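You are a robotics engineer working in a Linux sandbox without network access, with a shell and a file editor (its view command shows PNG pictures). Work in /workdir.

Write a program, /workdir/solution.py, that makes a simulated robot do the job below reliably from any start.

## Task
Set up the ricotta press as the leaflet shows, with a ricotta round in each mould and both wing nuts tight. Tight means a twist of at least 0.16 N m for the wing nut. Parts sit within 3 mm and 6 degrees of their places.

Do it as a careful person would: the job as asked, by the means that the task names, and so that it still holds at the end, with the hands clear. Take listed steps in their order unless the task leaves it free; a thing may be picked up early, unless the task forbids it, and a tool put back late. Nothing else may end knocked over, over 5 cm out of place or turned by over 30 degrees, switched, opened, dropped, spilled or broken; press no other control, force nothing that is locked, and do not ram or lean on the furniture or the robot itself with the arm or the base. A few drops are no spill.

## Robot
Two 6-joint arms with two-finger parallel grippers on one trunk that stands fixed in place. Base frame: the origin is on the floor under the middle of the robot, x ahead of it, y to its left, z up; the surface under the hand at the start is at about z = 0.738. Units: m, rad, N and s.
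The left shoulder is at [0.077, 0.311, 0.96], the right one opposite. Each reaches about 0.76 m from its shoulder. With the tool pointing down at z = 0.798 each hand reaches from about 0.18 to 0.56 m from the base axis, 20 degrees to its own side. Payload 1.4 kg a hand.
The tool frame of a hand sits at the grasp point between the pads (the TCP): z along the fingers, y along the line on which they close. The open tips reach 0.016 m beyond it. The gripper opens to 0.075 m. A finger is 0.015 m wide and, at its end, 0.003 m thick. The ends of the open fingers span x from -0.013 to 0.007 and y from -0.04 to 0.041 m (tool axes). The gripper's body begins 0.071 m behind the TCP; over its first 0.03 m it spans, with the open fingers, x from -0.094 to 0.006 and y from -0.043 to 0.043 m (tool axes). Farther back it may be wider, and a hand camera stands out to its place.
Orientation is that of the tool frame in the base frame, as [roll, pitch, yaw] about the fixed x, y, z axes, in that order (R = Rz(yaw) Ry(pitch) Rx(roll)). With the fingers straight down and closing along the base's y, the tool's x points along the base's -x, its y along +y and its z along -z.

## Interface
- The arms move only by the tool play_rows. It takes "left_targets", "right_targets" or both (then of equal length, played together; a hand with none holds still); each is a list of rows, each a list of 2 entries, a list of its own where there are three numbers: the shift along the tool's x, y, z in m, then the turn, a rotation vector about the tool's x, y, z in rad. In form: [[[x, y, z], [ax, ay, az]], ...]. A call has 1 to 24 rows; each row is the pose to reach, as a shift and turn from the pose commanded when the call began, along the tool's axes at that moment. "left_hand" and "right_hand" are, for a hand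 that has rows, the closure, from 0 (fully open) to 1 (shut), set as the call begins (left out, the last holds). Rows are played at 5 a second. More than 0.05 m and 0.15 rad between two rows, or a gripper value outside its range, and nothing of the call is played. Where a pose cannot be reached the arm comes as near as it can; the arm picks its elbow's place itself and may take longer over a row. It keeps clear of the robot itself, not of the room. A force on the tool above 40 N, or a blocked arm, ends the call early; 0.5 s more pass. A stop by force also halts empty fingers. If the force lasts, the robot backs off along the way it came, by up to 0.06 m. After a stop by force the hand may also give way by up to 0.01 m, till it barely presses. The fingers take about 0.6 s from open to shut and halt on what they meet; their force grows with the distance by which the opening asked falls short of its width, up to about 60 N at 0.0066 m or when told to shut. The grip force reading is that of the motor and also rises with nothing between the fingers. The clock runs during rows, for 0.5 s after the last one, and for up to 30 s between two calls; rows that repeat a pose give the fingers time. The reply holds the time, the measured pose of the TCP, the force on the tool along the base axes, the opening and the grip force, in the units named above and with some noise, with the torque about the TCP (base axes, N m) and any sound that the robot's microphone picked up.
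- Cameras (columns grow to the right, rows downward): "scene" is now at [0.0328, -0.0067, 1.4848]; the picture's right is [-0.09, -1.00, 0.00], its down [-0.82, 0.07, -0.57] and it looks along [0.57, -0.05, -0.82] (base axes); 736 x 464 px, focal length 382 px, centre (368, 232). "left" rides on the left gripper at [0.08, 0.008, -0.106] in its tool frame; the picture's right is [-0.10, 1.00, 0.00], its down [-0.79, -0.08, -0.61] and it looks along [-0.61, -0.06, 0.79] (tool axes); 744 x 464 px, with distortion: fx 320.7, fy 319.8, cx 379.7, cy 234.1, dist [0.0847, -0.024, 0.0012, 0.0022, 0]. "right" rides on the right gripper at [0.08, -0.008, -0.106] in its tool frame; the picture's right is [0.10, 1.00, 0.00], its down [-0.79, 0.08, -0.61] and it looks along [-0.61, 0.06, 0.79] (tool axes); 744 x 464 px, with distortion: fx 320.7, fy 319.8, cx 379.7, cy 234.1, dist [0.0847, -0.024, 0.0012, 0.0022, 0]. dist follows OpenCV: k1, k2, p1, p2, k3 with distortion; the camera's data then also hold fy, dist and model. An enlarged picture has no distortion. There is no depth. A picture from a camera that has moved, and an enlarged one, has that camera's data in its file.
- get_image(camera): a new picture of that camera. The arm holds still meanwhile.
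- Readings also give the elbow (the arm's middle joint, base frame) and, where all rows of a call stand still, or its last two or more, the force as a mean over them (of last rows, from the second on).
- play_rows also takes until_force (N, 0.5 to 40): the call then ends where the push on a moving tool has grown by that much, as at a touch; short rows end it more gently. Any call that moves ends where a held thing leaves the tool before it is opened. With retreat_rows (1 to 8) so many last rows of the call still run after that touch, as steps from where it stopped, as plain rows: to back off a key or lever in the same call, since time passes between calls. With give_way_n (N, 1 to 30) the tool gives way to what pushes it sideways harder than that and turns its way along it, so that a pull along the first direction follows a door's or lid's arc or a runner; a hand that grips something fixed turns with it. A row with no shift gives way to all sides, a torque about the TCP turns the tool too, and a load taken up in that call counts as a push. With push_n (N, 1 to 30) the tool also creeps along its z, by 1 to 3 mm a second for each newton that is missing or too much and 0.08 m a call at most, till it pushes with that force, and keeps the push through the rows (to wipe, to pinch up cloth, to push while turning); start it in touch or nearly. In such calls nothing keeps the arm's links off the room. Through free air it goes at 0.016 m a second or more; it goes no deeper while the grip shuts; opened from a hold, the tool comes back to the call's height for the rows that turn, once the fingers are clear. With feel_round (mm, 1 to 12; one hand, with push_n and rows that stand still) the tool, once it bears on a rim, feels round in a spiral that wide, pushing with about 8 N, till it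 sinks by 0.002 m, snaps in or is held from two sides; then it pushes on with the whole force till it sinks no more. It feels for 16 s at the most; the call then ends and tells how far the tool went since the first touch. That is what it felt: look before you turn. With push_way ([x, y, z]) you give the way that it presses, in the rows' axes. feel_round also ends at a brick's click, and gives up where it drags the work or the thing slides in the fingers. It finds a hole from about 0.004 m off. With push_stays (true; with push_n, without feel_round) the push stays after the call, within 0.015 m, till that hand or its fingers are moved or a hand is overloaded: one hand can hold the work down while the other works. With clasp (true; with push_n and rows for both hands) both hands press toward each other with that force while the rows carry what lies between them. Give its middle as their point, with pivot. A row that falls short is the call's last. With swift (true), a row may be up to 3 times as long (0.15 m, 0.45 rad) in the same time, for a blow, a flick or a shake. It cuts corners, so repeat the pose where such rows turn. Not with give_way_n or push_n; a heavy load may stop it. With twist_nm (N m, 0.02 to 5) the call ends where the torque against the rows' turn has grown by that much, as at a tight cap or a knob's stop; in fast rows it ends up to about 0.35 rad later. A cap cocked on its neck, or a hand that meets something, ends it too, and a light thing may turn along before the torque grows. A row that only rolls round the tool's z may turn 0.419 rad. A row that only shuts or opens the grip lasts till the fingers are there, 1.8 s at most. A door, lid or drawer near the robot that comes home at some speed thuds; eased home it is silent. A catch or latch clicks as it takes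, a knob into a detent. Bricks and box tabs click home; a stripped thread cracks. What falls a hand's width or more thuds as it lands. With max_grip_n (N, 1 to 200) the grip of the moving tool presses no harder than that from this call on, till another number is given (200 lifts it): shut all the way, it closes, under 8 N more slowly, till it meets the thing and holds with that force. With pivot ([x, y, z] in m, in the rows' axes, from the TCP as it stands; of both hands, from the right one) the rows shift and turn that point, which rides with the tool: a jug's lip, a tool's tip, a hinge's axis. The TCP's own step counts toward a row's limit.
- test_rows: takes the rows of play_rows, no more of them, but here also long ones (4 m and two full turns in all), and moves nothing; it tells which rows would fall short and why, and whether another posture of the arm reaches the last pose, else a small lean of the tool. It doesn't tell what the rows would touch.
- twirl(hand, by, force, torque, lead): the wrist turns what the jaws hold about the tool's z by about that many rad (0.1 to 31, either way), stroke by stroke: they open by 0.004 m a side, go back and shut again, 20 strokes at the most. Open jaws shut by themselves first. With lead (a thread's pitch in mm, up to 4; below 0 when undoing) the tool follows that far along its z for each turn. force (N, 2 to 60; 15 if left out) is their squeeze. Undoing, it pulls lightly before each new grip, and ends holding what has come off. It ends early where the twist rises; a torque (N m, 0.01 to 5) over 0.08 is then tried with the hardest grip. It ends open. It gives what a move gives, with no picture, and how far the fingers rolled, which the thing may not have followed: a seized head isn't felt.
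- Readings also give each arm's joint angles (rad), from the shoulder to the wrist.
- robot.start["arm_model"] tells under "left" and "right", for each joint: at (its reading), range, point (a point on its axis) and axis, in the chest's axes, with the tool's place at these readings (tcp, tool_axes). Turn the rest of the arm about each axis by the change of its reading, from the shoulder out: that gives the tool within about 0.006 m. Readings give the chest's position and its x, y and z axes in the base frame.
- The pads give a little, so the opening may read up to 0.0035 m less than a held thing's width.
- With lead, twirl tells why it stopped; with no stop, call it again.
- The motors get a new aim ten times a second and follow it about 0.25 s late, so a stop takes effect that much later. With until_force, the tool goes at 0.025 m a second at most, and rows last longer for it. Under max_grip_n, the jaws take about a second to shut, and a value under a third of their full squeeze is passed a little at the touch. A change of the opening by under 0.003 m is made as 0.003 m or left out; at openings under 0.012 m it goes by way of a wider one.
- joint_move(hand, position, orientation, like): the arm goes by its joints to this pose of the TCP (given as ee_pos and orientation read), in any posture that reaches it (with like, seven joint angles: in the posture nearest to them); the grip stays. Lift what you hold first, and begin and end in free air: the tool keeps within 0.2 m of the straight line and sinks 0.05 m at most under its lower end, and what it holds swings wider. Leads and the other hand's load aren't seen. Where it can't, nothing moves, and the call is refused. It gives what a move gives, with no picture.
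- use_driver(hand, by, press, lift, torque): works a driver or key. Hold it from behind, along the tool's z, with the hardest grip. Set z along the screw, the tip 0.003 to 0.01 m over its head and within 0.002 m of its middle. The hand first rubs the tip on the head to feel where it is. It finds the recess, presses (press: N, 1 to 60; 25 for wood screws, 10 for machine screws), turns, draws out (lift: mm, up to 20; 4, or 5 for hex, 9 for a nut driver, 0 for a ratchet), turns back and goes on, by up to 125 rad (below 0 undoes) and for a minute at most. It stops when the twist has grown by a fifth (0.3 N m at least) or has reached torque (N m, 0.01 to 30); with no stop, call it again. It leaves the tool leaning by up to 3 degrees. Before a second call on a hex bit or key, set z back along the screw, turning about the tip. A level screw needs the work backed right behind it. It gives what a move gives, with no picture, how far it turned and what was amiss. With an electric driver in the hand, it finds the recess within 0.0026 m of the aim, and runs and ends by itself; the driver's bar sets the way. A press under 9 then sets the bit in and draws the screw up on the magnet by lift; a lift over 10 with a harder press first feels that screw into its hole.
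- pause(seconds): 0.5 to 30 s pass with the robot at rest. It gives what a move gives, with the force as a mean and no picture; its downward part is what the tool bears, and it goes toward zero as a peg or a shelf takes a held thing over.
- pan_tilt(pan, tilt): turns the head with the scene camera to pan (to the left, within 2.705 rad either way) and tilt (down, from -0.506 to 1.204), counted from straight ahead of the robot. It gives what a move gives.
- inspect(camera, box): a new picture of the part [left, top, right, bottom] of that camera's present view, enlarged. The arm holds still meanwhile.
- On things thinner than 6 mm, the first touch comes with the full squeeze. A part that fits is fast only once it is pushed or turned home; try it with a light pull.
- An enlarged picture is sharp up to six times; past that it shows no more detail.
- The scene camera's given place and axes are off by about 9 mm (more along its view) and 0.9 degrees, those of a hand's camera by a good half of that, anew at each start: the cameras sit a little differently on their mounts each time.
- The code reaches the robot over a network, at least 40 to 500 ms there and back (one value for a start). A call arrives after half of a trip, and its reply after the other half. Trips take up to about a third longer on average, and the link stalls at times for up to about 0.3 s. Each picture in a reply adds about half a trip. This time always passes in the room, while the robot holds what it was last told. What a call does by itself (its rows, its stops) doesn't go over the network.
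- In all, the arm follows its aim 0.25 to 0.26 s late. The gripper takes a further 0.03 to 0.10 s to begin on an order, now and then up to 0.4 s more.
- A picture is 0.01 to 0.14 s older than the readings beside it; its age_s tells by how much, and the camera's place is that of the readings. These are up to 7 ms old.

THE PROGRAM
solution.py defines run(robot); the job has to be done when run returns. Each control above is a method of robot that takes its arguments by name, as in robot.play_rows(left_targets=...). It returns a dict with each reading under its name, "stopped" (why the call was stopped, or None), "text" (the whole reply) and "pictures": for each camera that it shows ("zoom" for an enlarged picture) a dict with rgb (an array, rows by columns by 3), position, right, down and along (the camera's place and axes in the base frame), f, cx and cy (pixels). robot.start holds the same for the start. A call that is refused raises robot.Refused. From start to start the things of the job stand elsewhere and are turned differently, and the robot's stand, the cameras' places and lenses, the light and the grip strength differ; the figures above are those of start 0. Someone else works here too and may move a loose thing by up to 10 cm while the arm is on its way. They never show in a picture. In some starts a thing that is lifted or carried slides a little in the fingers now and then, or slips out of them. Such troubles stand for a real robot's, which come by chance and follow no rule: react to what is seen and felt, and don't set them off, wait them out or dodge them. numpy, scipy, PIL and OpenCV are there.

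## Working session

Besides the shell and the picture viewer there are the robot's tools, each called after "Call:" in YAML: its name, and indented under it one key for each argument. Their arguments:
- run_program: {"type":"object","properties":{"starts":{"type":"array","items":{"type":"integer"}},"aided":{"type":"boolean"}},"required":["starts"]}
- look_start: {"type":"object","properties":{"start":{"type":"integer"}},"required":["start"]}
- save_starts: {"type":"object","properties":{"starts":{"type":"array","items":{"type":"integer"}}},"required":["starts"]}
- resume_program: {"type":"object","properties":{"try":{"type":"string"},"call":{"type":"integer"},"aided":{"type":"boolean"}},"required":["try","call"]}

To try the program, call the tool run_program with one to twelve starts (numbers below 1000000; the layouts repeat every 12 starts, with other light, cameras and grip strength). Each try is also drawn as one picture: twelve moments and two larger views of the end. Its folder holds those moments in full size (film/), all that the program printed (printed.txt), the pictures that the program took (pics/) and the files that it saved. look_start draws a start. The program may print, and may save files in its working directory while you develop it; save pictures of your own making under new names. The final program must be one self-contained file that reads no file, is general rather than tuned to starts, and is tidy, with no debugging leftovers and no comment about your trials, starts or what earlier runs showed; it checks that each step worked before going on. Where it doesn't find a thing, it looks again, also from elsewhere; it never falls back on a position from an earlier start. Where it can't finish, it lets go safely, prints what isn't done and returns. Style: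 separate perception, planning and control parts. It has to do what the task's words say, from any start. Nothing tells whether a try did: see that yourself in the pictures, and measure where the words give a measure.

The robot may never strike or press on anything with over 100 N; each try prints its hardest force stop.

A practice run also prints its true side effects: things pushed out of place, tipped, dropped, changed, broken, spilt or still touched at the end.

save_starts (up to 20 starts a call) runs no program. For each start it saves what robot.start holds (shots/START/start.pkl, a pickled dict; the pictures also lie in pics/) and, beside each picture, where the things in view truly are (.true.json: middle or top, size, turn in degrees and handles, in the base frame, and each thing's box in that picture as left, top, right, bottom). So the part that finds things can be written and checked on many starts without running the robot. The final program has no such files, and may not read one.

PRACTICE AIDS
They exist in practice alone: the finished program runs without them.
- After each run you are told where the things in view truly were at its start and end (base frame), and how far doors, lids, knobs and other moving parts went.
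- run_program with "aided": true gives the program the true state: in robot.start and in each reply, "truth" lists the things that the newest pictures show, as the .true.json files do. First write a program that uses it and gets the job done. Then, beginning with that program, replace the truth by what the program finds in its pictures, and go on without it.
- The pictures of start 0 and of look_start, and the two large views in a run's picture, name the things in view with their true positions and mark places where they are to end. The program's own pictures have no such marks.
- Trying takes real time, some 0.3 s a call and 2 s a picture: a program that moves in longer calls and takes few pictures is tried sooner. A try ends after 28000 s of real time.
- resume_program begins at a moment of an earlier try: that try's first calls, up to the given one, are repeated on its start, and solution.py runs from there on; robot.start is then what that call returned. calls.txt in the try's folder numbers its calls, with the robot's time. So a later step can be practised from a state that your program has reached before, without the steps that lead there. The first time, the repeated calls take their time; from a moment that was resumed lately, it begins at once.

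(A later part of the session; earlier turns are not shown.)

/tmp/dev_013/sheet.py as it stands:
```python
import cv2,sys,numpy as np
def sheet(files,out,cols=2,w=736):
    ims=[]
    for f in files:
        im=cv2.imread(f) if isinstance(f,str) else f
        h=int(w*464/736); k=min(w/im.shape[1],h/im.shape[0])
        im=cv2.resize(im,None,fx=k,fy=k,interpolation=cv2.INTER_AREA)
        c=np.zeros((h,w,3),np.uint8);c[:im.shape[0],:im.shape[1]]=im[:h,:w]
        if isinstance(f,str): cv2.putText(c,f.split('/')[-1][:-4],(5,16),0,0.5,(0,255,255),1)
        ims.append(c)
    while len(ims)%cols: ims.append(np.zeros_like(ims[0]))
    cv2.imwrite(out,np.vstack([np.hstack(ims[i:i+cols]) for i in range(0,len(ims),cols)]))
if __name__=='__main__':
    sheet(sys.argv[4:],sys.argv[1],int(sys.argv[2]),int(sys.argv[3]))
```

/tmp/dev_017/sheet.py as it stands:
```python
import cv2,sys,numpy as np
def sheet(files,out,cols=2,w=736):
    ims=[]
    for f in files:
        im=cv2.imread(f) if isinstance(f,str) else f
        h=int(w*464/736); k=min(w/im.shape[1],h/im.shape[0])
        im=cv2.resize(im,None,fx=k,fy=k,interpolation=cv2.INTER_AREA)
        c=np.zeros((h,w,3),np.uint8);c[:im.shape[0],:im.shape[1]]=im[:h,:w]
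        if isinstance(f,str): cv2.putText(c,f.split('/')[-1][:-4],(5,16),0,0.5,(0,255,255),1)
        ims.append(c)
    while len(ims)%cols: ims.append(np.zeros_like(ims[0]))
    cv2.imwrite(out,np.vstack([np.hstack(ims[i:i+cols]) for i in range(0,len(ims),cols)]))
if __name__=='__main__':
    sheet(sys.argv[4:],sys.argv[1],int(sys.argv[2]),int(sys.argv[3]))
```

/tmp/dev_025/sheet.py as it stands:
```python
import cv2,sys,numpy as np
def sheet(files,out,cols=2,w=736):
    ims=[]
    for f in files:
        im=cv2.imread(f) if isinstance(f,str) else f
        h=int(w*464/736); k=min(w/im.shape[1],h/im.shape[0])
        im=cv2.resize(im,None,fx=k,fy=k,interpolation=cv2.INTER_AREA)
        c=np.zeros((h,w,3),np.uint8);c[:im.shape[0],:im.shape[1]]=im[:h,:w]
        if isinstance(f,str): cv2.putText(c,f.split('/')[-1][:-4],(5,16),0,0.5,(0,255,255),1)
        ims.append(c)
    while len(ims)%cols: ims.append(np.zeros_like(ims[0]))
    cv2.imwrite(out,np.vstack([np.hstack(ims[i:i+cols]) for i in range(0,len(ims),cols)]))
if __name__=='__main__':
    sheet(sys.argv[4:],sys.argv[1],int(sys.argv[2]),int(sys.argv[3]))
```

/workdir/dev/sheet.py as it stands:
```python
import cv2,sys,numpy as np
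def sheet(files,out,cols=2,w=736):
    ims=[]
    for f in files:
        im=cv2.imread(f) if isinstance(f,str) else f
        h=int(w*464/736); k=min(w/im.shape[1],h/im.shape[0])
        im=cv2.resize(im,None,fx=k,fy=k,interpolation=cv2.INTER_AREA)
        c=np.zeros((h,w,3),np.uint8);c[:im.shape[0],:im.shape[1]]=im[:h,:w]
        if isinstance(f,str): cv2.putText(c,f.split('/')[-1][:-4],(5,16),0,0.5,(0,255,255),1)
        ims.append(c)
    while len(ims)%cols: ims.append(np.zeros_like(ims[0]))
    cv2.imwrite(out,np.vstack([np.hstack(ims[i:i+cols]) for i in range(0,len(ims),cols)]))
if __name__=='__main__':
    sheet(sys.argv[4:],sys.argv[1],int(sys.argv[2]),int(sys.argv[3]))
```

Call:
run_program:
  starts: [168,199,200,201,202,203,205,206]
  aided: true

```text
start 168: the program ran to its end; ended at 1308 s after 850 calls; force stops 0; side effects: rp mould on the floor; picture: runs/032_start168/film.png
truly, at the start (base frame, m): press base middle [0.494, -0.077, 0.819], turned 61.0 degrees; cheese mould middle [0.64, 0.278, 0.77], turned -85.0 degrees; ricotta round middle [0.544, 0.269, 0.762], turned -85.0 degrees; wooden follower middle [0.448, 0.26, 0.765], turned -85.0 degrees; rod spacer middle [0.513, -0.392, 0.751], turned -99.0 degrees; cheese mould middle [0.648, 0.193, 0.77], turned -85.0 degrees; ricotta round middle [0.552, 0.184, 0.762], turned -85.0 degrees; wooden follower middle [0.455, 0.175, 0.765], turned -85.0 degrees; rod spacer middle [0.576, -0.402, 0.751], turned -99.0 degrees; pressing bar middle [0.489, -0.322, 0.75], turned -9.0 degrees; wing nut middle [0.445, -0.381, 0.752], turned -99.0 degrees; wing nut middle [0.381, -0.372, 0.752], turned -99.0 degrees; press bar tray middle [0.483, -0.357, 0.744], turned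 -99.0 degrees
truly, at the end (base frame, m): press base middle [0.41, -0.023, 0.819], turned 88.0 degrees; cheese mould middle [0.067, 0.525, 0.026], turned -169.0 degrees; ricotta round middle [0.544, 0.269, 0.762], turned -85.0 degrees; wooden follower middle [0.475, 0.246, 0.765], turned -78.0 degrees; rod spacer middle [0.513, -0.392, 0.751], turned -99.0 degrees; cheese mould middle [0.648, 0.193, 0.77], turned -85.0 degrees; ricotta round middle [0.552, 0.184, 0.762], turned -85.0 degrees; wooden follower middle [0.455, 0.175, 0.765], turned -85.0 degrees; rod spacer middle [0.576, -0.402, 0.751], turned -99.0 degrees; pressing bar middle [0.489, -0.322, 0.75], turned -9.0 degrees; wing nut middle [0.445, -0.381, 0.752], turned -99.0 degrees; wing nut middle [0.381, -0.372, 0.752], turned -99.0 degrees; press bar tray middle [0.483, -0.357, 0.744], turned -99.0 degrees
Trouble: injected drop of the mould.
Trouble: the mould is not where it was.
Trouble: the mould is not where it was.
Trouble: the mould is not where it was.
Trouble: the mould is not where it was.
Trouble: the mould is not where it was.
Trouble: the mould is not where it was.
Trouble: the mould is not where it was.
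Trouble: the mould is not where it was.
Trouble: the mould is not where it was.
Trouble: the mould is not where it was.
Trouble: the mould is not where it was.
Trouble: the mould is not where it was.
Trouble: the mould is not where it was.
Not done: 2 x mould not in place, 2 x round not in place, 2 x follower not in place, 1 x bar not in place, 2 x spacer not in place, 2 x nut not in place, 2 x nut not tight.

start 199: the program ran to its end; ended at 1702 s after 855 calls; force stops 0; side effects: none; picture: runs/032_start199/film.png
truly, at the start (base frame, m): press base middle [0.447, -0.099, 0.825], turned 166.0 degrees; cheese mould middle [0.572, 0.218, 0.768], turned -92.0 degrees; ricotta round middle [0.477, 0.221, 0.76], turned -92.0 degrees; wooden follower middle [0.383, 0.225, 0.763], turned -92.0 degrees; rod spacer middle [0.456, -0.381, 0.747], turned -90.0 degrees; cheese mould middle [0.569, 0.13, 0.768], turned -92.0 degrees; ricotta round middle [0.474, 0.134, 0.76], turned -92.0 degrees; wooden follower middle [0.38, 0.137, 0.763], turned -92.0 degrees; rod spacer middle [0.523, -0.381, 0.747], turned -90.0 degrees; pressing bar middle [0.42, -0.313, 0.745], turned 0.0 degrees; wing nut middle [0.384, -0.381, 0.748], turned -90.0 degrees; wing nut middle [0.317, -0.382, 0.748], turned -90.0 degrees; curd tray middle [0.476, 0.177, 0.738], turned -92.0 degrees; press bar tray middle [0.42, -0.35, 0.739], turned -90.0 degrees
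truly, at the end (base frame, m): press base middle [0.327, -0.06, 0.825], turned -98.0 degrees; cheese mould middle [0.339, -0.019, 0.792], turned 114.0 degrees; ricotta round middle [0.327, -0.104, 0.787], turned -53.0 degrees; wooden follower middle [0.34, -0.019, 0.837], turned -126.0 degrees; rod spacer middle [0.349, 0.043, 0.891], turned -26.0 degrees; cheese mould middle [0.328, -0.103, 0.792], turned -157.0 degrees; ricotta round middle [0.338, -0.018, 0.787], turned -128.0 degrees; wooden follower middle [0.329, -0.102, 0.837], turned -87.0 degrees; rod spacer middle [0.319, -0.166, 0.891], turned 40.0 degrees; pressing bar middle [0.335, -0.061, 0.872], turned 82.0 degrees; wing nut middle [0.32, -0.165, 0.923], turned 27.0 degrees; wing nut middle [0.349, 0.044, 0.923], turned 49.0 degrees; press bar tray middle [0.42, -0.351, 0.739], turned -89.0 degrees
Trouble: injected drop of the bar.
Trouble: injected drop of the spacer.
Trouble: the spacer is not where it was.
Trouble: injected drop of the nut.
Not done: 2 x nut not tight.

start 200: the program ran to its end; ended at 1388 s after 803 calls; force stops 0; side effects: none; picture: runs/032_start200/film.png
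truly, at the start (base frame, m): press base middle [0.488, -0.076, 0.839], turned 92.0 degrees; cheese mould middle [0.612, 0.244, 0.782], turned -95.0 degrees; ricotta round middle [0.521, 0.251, 0.774], turned -95.0 degrees; wooden follower middle [0.429, 0.259, 0.777], turned -95.0 degrees; rod spacer middle [0.484, -0.383, 0.762], turned -86.0 degrees; cheese mould middle [0.605, 0.147, 0.782], turned -95.0 degrees; ricotta round middle [0.513, 0.154, 0.774], turned -95.0 degrees; wooden follower middle [0.421, 0.161, 0.777], turned -95.0 degrees; rod spacer middle [0.549, -0.378, 0.762], turned -86.0 degrees; pressing bar middle [0.445, -0.324, 0.76], turned 4.0 degrees; wing nut middle [0.414, -0.388, 0.763], turned -86.0 degrees; wing nut middle [0.349, -0.392, 0.763], turned -86.0 degrees; curd tray middle [0.517, 0.203, 0.753], turned -95.0 degrees; press bar tray middle [0.447, -0.357, 0.753], turned -86.0 degrees
truly, at the end (base frame, m): press base middle [0.384, -0.043, 0.839], turned 80.0 degrees; cheese mould middle [0.384, -0.001, 0.806], turned -106.0 degrees; ricotta round middle [0.369, -0.082, 0.801], turned 163.0 degrees; wooden follower middle [0.371, -0.082, 0.851], turned -67.0 degrees; rod spacer middle [0.396, 0.062, 0.904], turned -89.0 degrees; cheese mould middle [0.37, -0.083, 0.806], turned -162.0 degrees; ricotta round middle [0.385, -0.001, 0.801], turned -124.0 degrees; wooden follower middle [0.384, -0.002, 0.851], turned -112.0 degrees; rod spacer middle [0.359, -0.145, 0.904], turned -45.0 degrees; pressing bar middle [0.377, -0.041, 0.885], turned 80.0 degrees; wing nut middle [0.359, -0.145, 0.935], turned 65.0 degrees; wing nut middle [0.396, 0.061, 0.935], turned 44.0 degrees; press bar tray middle [0.448, -0.357, 0.753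], turned -86.0 degrees
Trouble: injected drop of the mould.
Trouble: the mould is not where it was.
Trouble: injected drop of the spacer.
Not done: 2 x nut not tight.

start 201: the program ran to its end; ended at 1263 s after 699 calls; force stops 0; side effects: none; picture: runs/032_start201/film.png
truly, at the start (base frame, m): press base middle [0.482, -0.056, 0.842], turned -96.0 degrees; cheese mould middle [0.574, 0.279, 0.785], turned -91.0 degrees; ricotta round middle [0.475, 0.282, 0.777], turned -91.0 degrees; wooden follower middle [0.376, 0.284, 0.78], turned -91.0 degrees; rod spacer middle [0.509, -0.331, 0.764], turned -98.0 degrees; cheese mould middle [0.572, 0.187, 0.785], turned -91.0 degrees; ricotta round middle [0.473, 0.189, 0.777], turned -91.0 degrees; wooden follower middle [0.374, 0.191, 0.78], turned -91.0 degrees; rod spacer middle [0.572, -0.34, 0.764], turned -98.0 degrees; pressing bar middle [0.483, -0.263, 0.762], turned -8.0 degrees; wing nut middle [0.44, -0.322, 0.765], turned -98.0 degrees; wing nut middle [0.376, -0.313, 0.765], turned -98.0 degrees; press bar tray middle [0.478, -0.297, 0.756], turned -98.0 degrees; curd tray middle [0.474, 0.235, 0.755], turned -91.0 degrees
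truly, at the end (base frame, m): press base middle [0.373, -0.017, 0.842], turned -89.0 degrees; cheese mould middle [0.379, 0.026, 0.809], turned -146.0 degrees; ricotta round middle [0.38, 0.027, 0.805], turned -132.0 degrees; wooden follower middle [0.382, -0.06, 0.854], turned -154.0 degrees; rod spacer middle [0.383, -0.121, 0.908], turned -69.0 degrees; cheese mould middle [0.382, -0.059, 0.809], turned -150.0 degrees; ricotta round middle [0.381, -0.059, 0.805], turned -39.0 degrees; wooden follower middle [0.379, 0.026, 0.854], turned -110.0 degrees; rod spacer middle [0.378, 0.089, 0.908], turned -57.0 degrees; pressing bar middle [0.381, -0.017, 0.889], turned 91.0 degrees; wing nut middle [0.378, 0.089, 0.939], turned 45.0 degrees; wing nut middle [0.383, -0.122, 0.939], turned -154.0 degrees; press bar tray middle [0.482, -0.297, 0.756], turned -98.0 degrees
Trouble: the round is not where it was.
Trouble: injected drop of the round.
Trouble: injected drop of the nut.
Not done: 2 x nut not tight.

start 202: the program ran to its end; ended at 1320 s after 755 calls; force stops 0; side effects: none; picture: runs/032_start202/film.png
truly, at the start (base frame, m): press base middle [0.471, 0.014, 0.818], turned -62.0 degrees; cheese mould middle [0.525, 0.372, 0.766], turned -86.0 degrees; ricotta round middle [0.434, 0.366, 0.758], turned -86.0 degrees; wooden follower middle [0.343, 0.359, 0.761], turned -86.0 degrees; rod spacer middle [0.522, -0.281, 0.746], turned -89.0 degrees; cheese mould middle [0.532, 0.276, 0.766], turned -86.0 degrees; ricotta round middle [0.441, 0.27, 0.758], turned -86.0 degrees; wooden follower middle [0.35, 0.263, 0.761], turned -86.0 degrees; rod spacer middle [0.59, -0.279, 0.746], turned -89.0 degrees; pressing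 bar middle [0.483, -0.217, 0.744], turned 1.0 degrees; wing nut middle [0.448, -0.282, 0.747], turned -89.0 degrees; wing nut middle [0.379, -0.284, 0.747], turned -89.0 degrees; curd tray middle [0.438, 0.318, 0.739], turned -86.0 degrees; press bar tray middle [0.484, -0.252, 0.738], turned -89.0 degrees
truly, at the end (base frame, m): press base middle [0.385, -0.005, 0.818], turned -95.0 degrees; cheese mould middle [0.388, -0.044, 0.787], turned -144.0 degrees; ricotta round middle [0.39, -0.045, 0.783], turned -167.0 degrees; wooden follower middle [0.396, 0.033, 0.829], turned -140.0 degrees; rod spacer middle [0.383, -0.103, 0.879], turned -60.0 degrees; cheese mould middle [0.396, 0.034, 0.787], turned 109.0 degrees; ricotta round middle [0.394, 0.033, 0.783], turned -125.0 degrees; wooden follower middle [0.389, -0.044, 0.829], turned -32.0 degrees; rod spacer middle [0.401, 0.092, 0.879], turned -86.0 degrees; pressing bar middle [0.392, -0.006, 0.862], turned 85.0 degrees; wing nut middle [0.401, 0.092, 0.908], turned -131.0 degrees; wing nut middle [0.383, -0.104, 0.908], turned 31.0 degrees; curd tray middle [0.438, 0.318, 0.739], turned -86.0 degrees
Trouble: the mould is not where it was.
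Trouble: injected drop of the follower.
Trouble: injected drop of the spacer.
Not done: 2 x nut not tight.

start 203: the program ran to its end; ended at 1457 s after 843 calls; force stops 0; side effects: none; picture: runs/032_start203/film.png
truly, at the start (base frame, m): press base middle [0.566, -0.177, 0.833], turned -102.0 degrees; cheese mould middle [0.608, 0.149, 0.775], turned -107.0 degrees; ricotta round middle [0.516, 0.177, 0.766], turned -107.0 degrees; wooden follower middle [0.424, 0.205, 0.769], turned -107.0 degrees; rod spacer middle [0.485, -0.447, 0.753], turned -94.0 degrees; cheese mould middle [0.583, 0.065, 0.775], turned -107.0 degrees; ricotta round middle [0.491, 0.093, 0.766], turned -107.0 degrees; wooden follower middle [0.399, 0.12, 0.769], turned -107.0 degrees; rod spacer middle [0.545, -0.452, 0.753], turned -94.0 degrees; pressing bar middle [0.458, -0.38, 0.751], turned -4.0 degrees; wing nut middle [0.42, -0.442, 0.754], turned -94.0 degrees; wing nut middle [0.36, -0.438, 0.754], turned -94.0 degrees; press bar tray middle [0.455, -0.415, 0.744], turned -94.0 degrees; curd tray middle [0.503, 0.135, 0.744], turned -107.0 degrees
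truly, at the end (base frame, m): press base middle [0.356, -0.106, 0.833], turned -89.0 degrees; cheese mould middle [0.364, -0.149, 0.799], turned -164.0 degrees; ricotta round middle [0.364, -0.148, 0.795], turned -163.0 degrees; wooden follower middle [0.362, -0.063, 0.845], turned -143.0 degrees; rod spacer middle [0.365, -0.213, 0.9], turned -61.0 degrees; cheese mould middle [0.363, -0.063, 0.799], turned -70.0 degrees; ricotta round middle [0.364, -0.063, 0.795], turned -130.0 degrees; wooden follower middle [0.365, -0.148, 0.845], turned -97.0 degrees; rod spacer middle [0.362, 0.002, 0.9], turned -87.0 degrees; pressing bar middle [0.363, -0.105, 0.881], turned 91.0 degrees; wing nut middle [0.364, -0.214, 0.931], turned 13.0 degrees; wing nut middle [0.362, 0.001, 0.931], turned 36.0 degrees; press bar tray middle [0.454, -0.414, 0.744], turned -95.0 degrees
Trouble: injected drop of the bar.
Trouble: injected drop of the spacer.
Trouble: injected drop of the nut.
Not done: 2 x nut not tight.

start 205: the program ran to its end; ended at 1231 s after 681 calls; force stops 0; side effects: none; picture: runs/032_start205/film.png
truly, at the start (base frame, m): press base middle [0.501, 0.029, 0.833], turned -78.0 degrees; cheese mould middle [0.606, 0.34, 0.777], turned -90.0 degrees; ricotta round middle [0.507, 0.34, 0.768], turned -90.0 degrees; wooden follower middle [0.408, 0.34, 0.772], turned -90.0 degrees; rod spacer middle [0.499, -0.281, 0.755], turned -106.0 degrees; cheese mould middle [0.606, 0.247, 0.777], turned -90.0 degrees; ricotta round middle [0.507, 0.247, 0.768], turned -90.0 degrees; wooden follower middle [0.408, 0.247, 0.772], turned -90.0 degrees; pressing bar middle [0.481, -0.21, 0.753], turned -16.0 degrees; wing nut middle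 [0.43, -0.261, 0.757], turned -106.0 degrees; wing nut middle [0.366, -0.242, 0.757], turned -106.0 degrees; press bar tray middle [0.472, -0.243, 0.747], turned -106.0 degrees; curd tray middle [0.507, 0.293, 0.747], turned -90.0 degrees
truly, at the end (base frame, m): press base middle [0.38, 0.032, 0.833], turned -85.0 degrees; cheese mould middle [0.384, 0.075, 0.8], turned -30.0 degrees; ricotta round middle [0.391, -0.011, 0.796], turned 178.0 degrees; wooden follower middle [0.385, 0.075, 0.845], turned -126.0 degrees; rod spacer middle [0.397, -0.072, 0.899], turned -73.0 degrees; cheese mould middle [0.391, -0.01, 0.8], turned -156.0 degrees; ricotta round middle [0.385, 0.075, 0.796], turned -128.0 degrees; wooden follower middle [0.392, -0.01, 0.845], turned -35.0 degrees; rod spacer middle [0.379, 0.137, 0.899], turned -29.0 degrees; pressing bar middle [0.388, 0.033, 0.88], turned 95.0 degrees; wing nut middle [0.396, -0.073, 0.93], turned -151.0 degrees; wing nut middle [0.379, 0.137, 0.92], turned -126.0 degrees; press bar tray middle [0.472, -0.243, 0.747], turned -106.0 degrees; curd tray middle [0.507, 0.293, 0.747], turned -90.0 degrees
Trouble: injected drop of the round.
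Trouble: injected drop of the nut.
Not done: 2 x nut not tight.

start 206: the program ran to its end; ended at 1551 s after 1136 calls; force stops 0; side effects: rp follower on the floor; picture: runs/032_start206/film.png
truly, at the start (base frame, m): press base middle [0.535, -0.015, 0.839], turned 149.0 degrees; cheese mould middle [0.667, 0.278, 0.782], turned -110.0 degrees; ricotta round middle [0.573, 0.313, 0.773], turned -110.0 degrees; wooden follower middle [0.479, 0.348, 0.776], turned -110.0 degrees; cheese mould middle [0.637, 0.197, 0.782], turned -110.0 degrees; ricotta round middle [0.543, 0.232, 0.773], turned -110.0 degrees; wooden follower middle [0.449, 0.267, 0.776], turned -110.0 degrees; pressing bar middle [0.518, -0.242, 0.758], turned 4.0 degrees; wing nut middle [0.488, -0.312, 0.761], turned -86.0 degrees; wing nut middle [0.424, -0.316, 0.761], turned -86.0 degrees; press bar tray middle [0.521, -0.278, 0.752], turned -86.0 degrees; curd tray middle [0.558, 0.273, 0.752], turned -110.0 degrees
truly, at the end (base frame, m): press base middle [0.432, -0.022, 0.839], turned 99.0 degrees; cheese mould middle [0.431, -0.064, 0.805], turned -159.0 degrees; ricotta round middle [0.43, -0.064, 0.801], turned -171.0 degrees; wooden follower middle [0.418, 0.019, 0.851], turned -150.0 degrees; rod spacer middle [0.558, -0.307, 0.76], turned -86.0 degrees; cheese mould middle [0.418, 0.019, 0.805], turned -75.0 degrees; wooden follower middle [0.649, 0.191, 0.025], turned -89.0 degrees; rod spacer middle [0.622, -0.302, 0.76], turned -86.0 degrees; pressing bar middle [0.518, -0.242, 0.758], turned 4.0 degrees; wing nut middle [0.488, -0.312, 0.761], turned -86.0 degrees; wing nut middle [0.424, -0.316, 0.761], turned -86.0 degrees; press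 bar tray middle [0.521, -0.278, 0.752], turned -86.0 degrees
Trouble: the mould is not where it was.
Trouble: injected drop of the follower.
Trouble: no follower is to be seen.
Trouble: no follower is to be seen.
Trouble: a follower lies where it cannot be gripped.
Trouble: no follower is to be seen.
Trouble: no follower is to be seen.
Trouble: no follower is to be seen.
Trouble: a follower lies where it cannot be gripped.
Trouble: no follower is to be seen.
Trouble: no follower is to be seen.
Trouble: no follower is to be seen.
Trouble: no follower is to be seen.
Trouble: no follower is to be seen.
Not done: 1 x follower not in place, 1 x bar not in place, 2 x spacer not in place, 2 x nut not in place, 2 x nut not tight.
```

```bash
cd /workdir; grep -n "INJECT" runs/032_start168/dbg.txt runs/032_start206/dbg.txt runs/032_start205/dbg.txt; /tmp/S 032_start168 120 260 170 | head -24; echo; /tmp/S 032_start206 300 520 170 | grep -A12 INJECT; echo; /tmp/S 032_start205 560 700 190; python3 dev/sheet.py /tmp/a.png 3 500 $(ls runs/032_start205/fit/*.jpg | tail -3) $(ls runs/032_start205/pics/*.png | sort -t/ -k4 -n | tail -1)
```

```text
runs/032_start168/dbg.txt:48: 127 INJECT mould
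runs/032_start206/dbg.txt:179: 318 INJECT follower
runs/032_start205/dbg.txt:111: 221 INJECT round
runs/032_start205/dbg.txt:345: 568 INJECT nut
 122 close_in [0. -0.1 0.9] strain [1.5 -0.6 -0.7]
 124 took mould width 53.9 expected 51.7 true [(54.0)] grasp [22.6 0. 30.5 -17.3 -131.2 7.6]
 127 INJECT mould
 128 SOUND ['heard: thud']
 128 TROUBLE injected drop of the mould ['work', 'install', 'fetch', 'drop']
 129 SOUND ['heard: thud']
 154 parts ['m', 'r', 'r', 'b', 'f', 'f', 's', 's', 'n', 'n'] 2 153
 154 >> hunt mould
 154 >> review mould -1
 161 judge mould absent [-40.8 -0. 26.3] 0 true []
 163 >> review mould 1
 170 judge mould absent [40.1 0.8 26.3] 0 true []
 180 hunted mould [(array([661., 218., 713.]), 0), (array([689., -327., 740.]), 94)] [('mould', [0.067, 0.525, 0.026], -169.0, 0), ('mould', [0.648, 0.193, 0.77], -85.0, 
 180 choose right [689. -327. 740.] lean 94 end 1 [-107. 10.]
 185 TROUBLE the mould is not where it was ['work', 'install', 'fetch', 'take', 'sight']
 209 parts ['m', 'r', 'r', 'b', 'f', 'f', 's', 's', 'n', 'n'] 2 154
 209 >> hunt mould
 209 >> review mould -1
 216 judge mould absent [-40.4 0.5 26.3] 0 true []
 218 >> review mould 1
 225 judge mould absent [40.3 0.8 26.3] 0 true []
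 235 hunted mould [(array([661., 218., 713.]), 0), (array([689., -327., 740.]), 94)] [('mould', [0.067, 0.525, 0.026], -169.0, 0), ('mould', [0.648, 0.193, 0.77], -85.0, 
 235 choose right [689. -327. 740.] lean 94 end 1 [-107. 10.]
 240 TROUBLE the mould is not where it was ['work', 'install', 'fetch', 'take', 'sight']

 318 INJECT follower
 319 SOUND ['heard: thud']
 319 TROUBLE injected drop of the follower ['work', 'install', 'fetch', 'drop']
 320 SOUND ['heard: thud']
 341 parts ['b', 'f', 's', 's', 'n', 'n'] 2 180
 341 >> hunt follower
 341 >> review follower -1
 348 judge follower absent [-39.8 0.5 74. ] 0 true []
 350 >> review follower 1
 356 judge follower absent [39. 0.4 74. ] 0 true []
 391 hunted follower [(array([449., 348., 747.]), 0)] [('follower', [0.479, 0.348, 0.776], -110.0, 0), ('follower', [0.649, 0.191, 0.025], -89.0, 109)]
 391 choose left [449. 348. 747.] lean 0 end 1 [0. 8.]
 401 close_in [0.7 0.2 0.9] strain [-1.2 -0.3 -5.7]

 563 close_in [-0.3 -0.1 0.7] strain [-2.8 1.5 -3. ]
 565 took nut width 18.7 expected 18.9 true [(19.0)] grasp [6. 0. 19.4 172.8 -0. -49.7]
 568 INJECT nut
 569 TROUBLE injected drop of the nut ['work', 'install', 'fetch', 'drop']
 583 parts ['n', 'n'] 2 250
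 583 choose right [329. -352. 724.] lean 0 end 1 [-91. 32.]
 593 close_in [-1.2 -0.5 0.6] strain [-3.1 -3. -0.8]
 595 took nut width 18.7 expected 18.9 true [] grasp [5.3 0. 19.9 0. -148.1 -0.3]
 597 >> put 1
 621 sink foot-mouth [-1.3 -0.4 -6.8] z/s 168.1 strain [0.2 -0.9 -11.4] F [1. 1.5 3. ]
 624 sink foot-mouth [-1.1 -0.5 -6.7] z/s 168.2 strain [-0.1 -0.8 -8.6] F [1.4 1. 2.9]
 628 caught True [array([-2.1, 1.3, 0.5]), array([1.2, -1.2, 0.3]), array([-0.8, 0.4, 0.3])]
 628 >> release 1
 633 judge nut seated [100.1 -0.1 168. ] 0 true [([-100.0, 8.0, 159.0], 180)]
 633 choose right [426. -269. 728.] lean 0 end -1 [74. 8.]
 642 close_in [0.2 -0.4 0.7] strain [-2.2 0.9 -4. ]
 644 took nut width 18.7 expected 18.9 true [(19.0)] grasp [1.6 0. 19.1 179.4 -0.2 -12.7]
 646 >> put -1
 665 sink foot-mouth [-0. -0.3 -6.3] z/s 168.6 strain [-0.6 -0.7 -9.6] F [2.8 2.2 6.7]
 668 sink foot-mouth [-0.3 0.1 -6.2] z/s 168.7 strain [-0.3 -1. -8.6] F [2.7 2.5 5.8]
 672 caught True [array([-1.3, 2.6, -0.1]), array([0.9, -1.1, -0.2]), array([-0.1, 0.4, 0.2])]
 672 >> release -1
 677 judge nut seated [-100. 0.4 168. ] 0 true [([101.0, 6.0, 170.0], 0), ([-100.0, 8.0, 159.0], 180)]
 677 >> stand_down
 678 >> set_down
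 680 >> set_down
 681 END {} [('mould', [-40.0, 7.0, 27.0], 0), ('round', [42.0, 7.0, 30.0], 0), ('follower', [-40.0, 8.0, 74.0], 0), ('spacer', [100.0, 7.0, 140.0], 0), ('mould', [41.0, 7.0, 27.0], 0), ('ro
```

View /tmp/a.png

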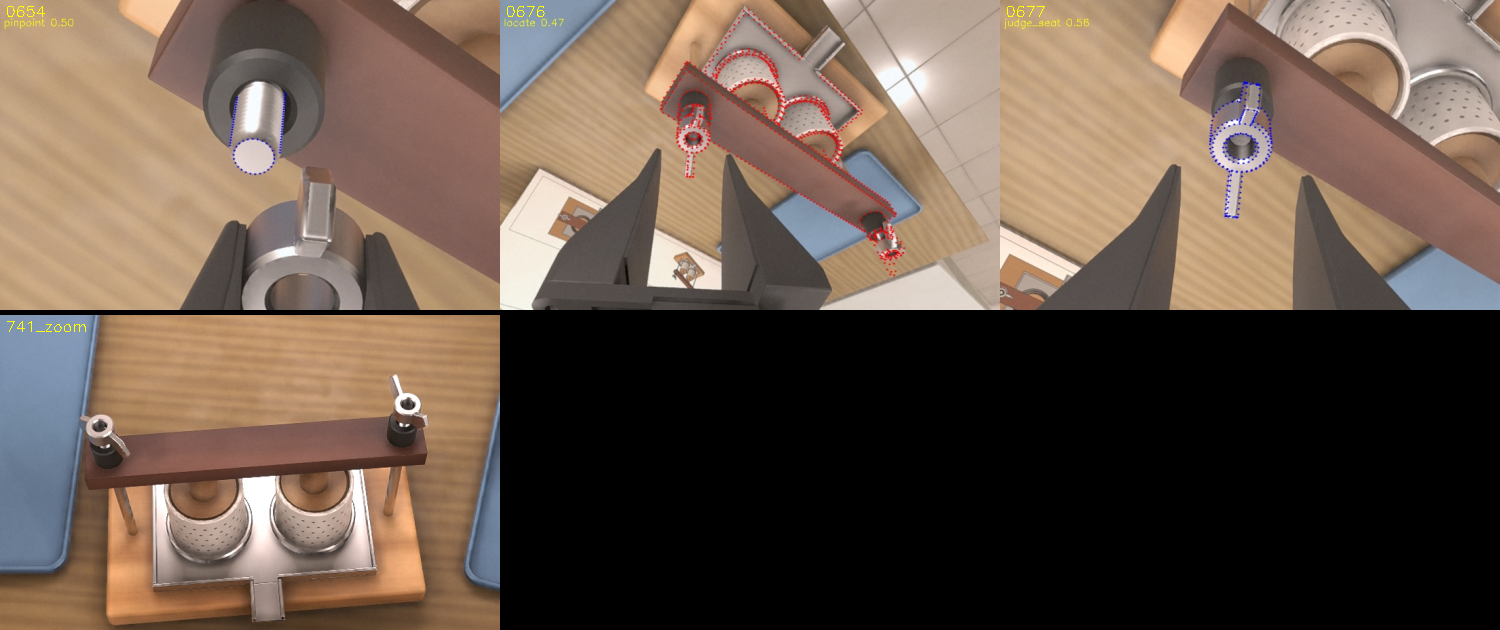

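```bash
cd /workdir && ls && ls dev && wc -l dev/p*.py
```

```text
dev
pics
runs
shots
solution.py
start0
__pycache__
build.py
cad.py
core.py
dbg.py
ed.py
falltest.py
handov.py
kin0.py
kin1.py
lib0.py
old
p1_geometry.py
p2_arm.py
p3_fit.py
p4_shapes.py
p5_bench.py
p6_eye.py
p7_plan.py
p8_hand.py
p8_skills.py
p9_job.py
plot.py
replay.py
safe_028.py
sheet.py
stub.py
stub_drop.py
truthbench.py
   265 dev/p1_geometry.py
    77 dev/p2_arm.py
   248 dev/p3_fit.py
    88 dev/p4_shapes.py
   330 dev/p5_bench.py
   141 dev/p6_eye.py
   430 dev/p7_plan.py
   157 dev/p8_hand.py
   405 dev/p8_skills.py
   196 dev/p9_job.py
    14 dev/plot.py
  2351 total
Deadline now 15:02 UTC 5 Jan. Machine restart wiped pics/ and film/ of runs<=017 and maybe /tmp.
017 (108-119, aided logs only): ok 108,109,110,113,114,118; fails: bar seat (111,116,117), dropped round not found (112), spacer (115), no free way (117,119). twists overshoot to 0.55-0.69
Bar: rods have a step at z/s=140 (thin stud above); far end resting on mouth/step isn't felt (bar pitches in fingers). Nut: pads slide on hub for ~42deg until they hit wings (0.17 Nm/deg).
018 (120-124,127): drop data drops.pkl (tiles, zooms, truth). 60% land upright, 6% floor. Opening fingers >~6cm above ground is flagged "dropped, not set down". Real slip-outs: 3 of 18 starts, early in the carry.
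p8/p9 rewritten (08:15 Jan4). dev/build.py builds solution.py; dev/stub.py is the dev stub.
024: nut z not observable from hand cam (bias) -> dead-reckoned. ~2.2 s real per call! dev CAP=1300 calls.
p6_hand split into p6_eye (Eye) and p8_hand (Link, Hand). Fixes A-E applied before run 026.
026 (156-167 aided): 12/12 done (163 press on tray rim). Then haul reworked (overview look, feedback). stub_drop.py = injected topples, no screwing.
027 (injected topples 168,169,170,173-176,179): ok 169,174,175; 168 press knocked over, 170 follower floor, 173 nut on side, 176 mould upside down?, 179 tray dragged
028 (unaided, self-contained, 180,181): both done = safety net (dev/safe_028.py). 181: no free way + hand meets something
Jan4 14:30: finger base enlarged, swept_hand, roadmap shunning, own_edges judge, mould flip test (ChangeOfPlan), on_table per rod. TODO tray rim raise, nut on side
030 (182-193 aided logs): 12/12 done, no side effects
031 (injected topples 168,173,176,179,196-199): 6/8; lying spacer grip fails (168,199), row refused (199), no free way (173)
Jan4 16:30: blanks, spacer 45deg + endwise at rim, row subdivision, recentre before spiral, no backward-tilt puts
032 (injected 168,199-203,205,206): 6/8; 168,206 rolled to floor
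```

```bash
cd /workdir && cat dev/build.py && cat dev/stub.py && cat dev/p6_eye.py
```

```text
import glob
HEAD='''"""Sets up the ricotta press and tightens its wing nuts.

The order is the leaflet's: moulds, ricotta rounds, followers, pressing bar,
spacers, wing nuts.  Perception fits outlines of the parts to the edges in the
pictures; planning picks grasps and free ways; control carries them out by
sight and touch.  Each step is checked, and after trouble the robot gets clear,
looks at the bench afresh and goes on from what it finds.
"""
'''
TAIL='''

def run(robot):
    Job(robot).run()
'''
parts=[open(f).read().strip('\n') for f in sorted(glob.glob('/workdir/dev/p[0-9]_*.py'))]
import sys
open(sys.argv[1] if sys.argv[1:] else '/workdir/solution.py','w').write(HEAD+'\n\n\n'.join(parts)+'\n'+TAIL)
import sys; sys.path.insert(0,'/workdir/dev')
from dbg import *
def run(robot): guarded(main)(robot)
def main(robot):
    job=Job(robot);job.run()
    job.surveyor.view_of(box_around(job.bench.assembly(),.02));say('END',job.twists,true_rel())
# ----------------------------------------------------------------------------
# Perception: the camera on a hand
# ----------------------------------------------------------------------------
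class Eye:
    """Tells where a hand is among the things on the bench, and how it holds a part."""

    def __init__(self, hand, bench, picture):
        self.hand, self.bench = hand, bench
        self.camera = Camera(hand.link, hand.side, picture)
        self.mount = inverse(hand.reading) @ self.camera.wide.pose
        self.correction, self.calibrated = np.eye(4), False

    def pose_for(self, tool):
        return tool @ self.correction @ self.mount

    def in_hand(self):
        return [self.hand.carried()] if self.hand.held else []

    def would_see(self, tool, place):
        local = apply(inverse(self.pose_for(tool)), [place])
        return 0 < local[0, 2] < 0.35 and self.camera.wide.shows(self.camera.pixels(local), 10)[0]

    def view_of(self, points):
        hand = self.hand
        view = self.camera.enlarge(apply(inverse(self.pose_for(hand.pose)), points))
        view.pose = hand.pose @ self.correction @ inverse(hand.reading) @ view.pose
        view.screens = [Body(finger_screen(hand.opening), hand.pose)]
        return view

    def calibrate(self):
        """Find how the camera sits on its mount from the picture of the open fingers."""
        tool = self.hand.pose
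        fingers = Body(finger_shape(self.hand.opening), tool)
        view = self.view_of(apply(tool, grid([0.007], [-0.055, 0.055], [0.03, -0.025])))
        view.screens, fits = [], []
        for depth in (-0.014, 0.0, 0.014):
            guess = rigid(None, depth * view.pose[:3, 2])
            rough = search([view], [fingers.at(guess @ tool)], view.pose, [0.003, 0.003, 0.008, 0.007, 0.007, 0.007])
            fits.append(refine([view], [fingers], view.pose, [0.003, 0.003, 0.009, 0.007, 0.007, 0.007],
                               twist=to_twist(inverse(view.pose) @ rough.motion @ guess @ view.pose),
                               blurs=(6, 4, 3, 2, 1.5, 1)))
        fit = max(fits, key=lambda each: each.merit)
        if fit.score > 0.6:
            self.correction, self.calibrated = inverse(tool) @ inverse(fit.motion) @ tool @ self.correction, True

    def locate(self, view, bodies, least=0.3):
        """Correct the hand's pose so that these bodies appear where the picture has them."""
        hand = self.hand
        frame = rigid(None, hand.place)
        others = [body for body in self.bench.everything() if body.kind not in ("rod", "tray") and body not in bodies]
        spread = np.repeat(hand.doubt + [MM, 0.3 * DEG], 3)
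        turns = np.array([0, -1, 1] if spread[5] > 0.03 else [0]) * spread[5]
        fit = search([view], bodies, frame, spread, others + self.in_hand(), turns)
        if fit.score < least or fit.count < 25:
            return False
        self.shift(view, inverse(fit.motion))
        hand.doubt = np.minimum(hand.doubt, [1.5 * MM, 0.7 * DEG])
        return True

    def shift(self, view, motion):
        self.hand.seen_at(motion @ self.hand.pose)
        view.pose = motion @ view.pose
        view.screens = [body.at(motion @ body.pose) for body in view.screens]

    def pinpoint(self, view, body, spread, others=(), lean=0.004):
        """Where a body is that may have slid and turned by about spread and tipped by lean; and how well it fits."""
        turn = spread / 0.03 if body.kind == "bar" else spread / 0.01 if body.kind == "nut" else lean
        rise = 0.1 * MM if body.kind == "rod" else 0.6 * MM + 0.03 * lean
        fit = search([view], [body], rigid(None, body.points.mean(axis=0)),
                     [spread, spread, rise, lean, lean, turn], [*others, *self.in_hand()])
        return fit.motion @ body.pose, fit.score

    def is_other_way_up(self, view, part, others):
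        """Whether this is a mould with its opening where its bottom is thought to be."""
        def evidence(guess):
            fit = refine([view], [guess], rigid(None, self.bench.middle(part)), np.repeat([MM, 0.02], 3), others,
                         blurs=(3, 1.5, 1))
            return view.support_for(guess.at(fit.motion @ guess.pose), others)[1]

        return part.kind == "mould" and evidence(self.bench.turned_over(part)) > evidence(part) + 15

    def find_again(self, view, part):
        """Correct the pose of a loose part, which need not stand straight; tells whether it is there."""
        others = [body for body in [*self.bench.assembly(), *self.bench.loose] if body is not part]
        pose, score = self.pinpoint(view, part, 0.005, others, lean=0.12)
        if self.is_other_way_up(view, part.at(pose), others):
            pose, score = self.pinpoint(view, self.bench.turned_over(part.at(pose)), 0.005, others, lean=0.12)
        elif lean_of(part.pose) < 8 * DEG:
            straight, as_good = self.pinpoint(view, part.at(upright(part.place, yaw_of(part.pose))), 0.005, others)
            if as_good > score - 0.08 or lean_of(pose) < 4 * DEG:
                pose, score = upright(straight[:3, 3], yaw_of(straight)), as_good
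        if score < (0.55 if part.kind == "bar" else 0.35) or view.support_for(part.at(pose), others)[0] < 0.2:
            return False
        part.pose = pose
        return True

    def centre_on(self, rod):
        """Correct the hand's place so that the top of this rod appears exactly where it is seen."""
        view = self.view_of(box_around([rod], 0.012))
        pose, score = self.pinpoint(view, rod, 1.2 * MM, self.bench.seated.values())
        if score > 0.45:
            self.shift(view, rigid(None, rod.place - pose[:3, 3]))

    def judge_seat(self, part):
        """Whether a part, given at its seat, is "seated", "askew" or "absent"; its pose is corrected."""
        view = self.view_of(box_around([part, part.at(raised(part.pose, 0.015))], 0.01))
        others = [body for body in self.bench.assembly() if body is not part]
        turn = {"nut": 0.1, "bar": 0.006}.get(part.kind, 1e-4)
        turns = np.arange(0, 180, 15) * DEG if part.kind == "nut" else [0]
        fits = []
        for guess in (part.at(part.pose @ turned(2, angle)) for angle in turns):
            fit = refine([view], [guess], guess.pose, [0.5 * MM, 0.5 * MM, 0.1 * MM, 0.001, 0.001, turn], others)
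            fits.append((fit.score, fit.motion @ guess.pose))
        score, pose = max(fits, key=lambda entry: entry[0])
        part.pose = upright([*pose[:2, 3], part.place[2]], yaw_of(pose))
        free = search([view], [part], part.pose, [0.003, 0.003, 0.005, 0.08, 0.08, 3 * turn], others)
        loose = part.at(free.motion @ part.pose)
        as_seated, as_found = (view.support_for(each, others, own_edges=True)[0] for each in (part, loose))
        is_off = np.abs(loose.points - part.points).max() > 0.0065
        if is_off and free.score > score + 0.06 and as_found > 0.3:
            part.pose = loose.pose
            return "askew"
        if as_seated < 0.2 and (is_off or as_found < 0.2):
            return "absent"
        if self.is_other_way_up(view, part, others):
            part.pose = self.bench.turned_over(part).pose
            return "askew"
        return "seated"

    def weigh_up_grasp(self, view, spread):
        """Correct how the held part lies in the fingers and tell how well it is seen there."""
        hand = self.hand
        part, frame = hand.carried(), hand.pose @ shifted(*PAD) @ turned(0, np.pi / 2)
        others = [body for body in self.bench.everything() if body.kind != "tray"]
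        fit = search([view], [part], frame, spread * np.array([1, 1, 0.4, 10, 10, 25]), others)
        slid = search([view], [part], frame, [0.005, 0.005, MM, 0.03, 0.03, 0.2], others, np.arange(-24, 25, 6) * DEG)
        if slid.merit * min(1.0, 1.2 * slid.count / max(fit.count, 1)) > fit.score + 0.04:
            fit = slid
        if fit.score > 0.3:
            hand.grasp = inverse(hand.pose) @ fit.motion @ part.pose
        return fit.score
```

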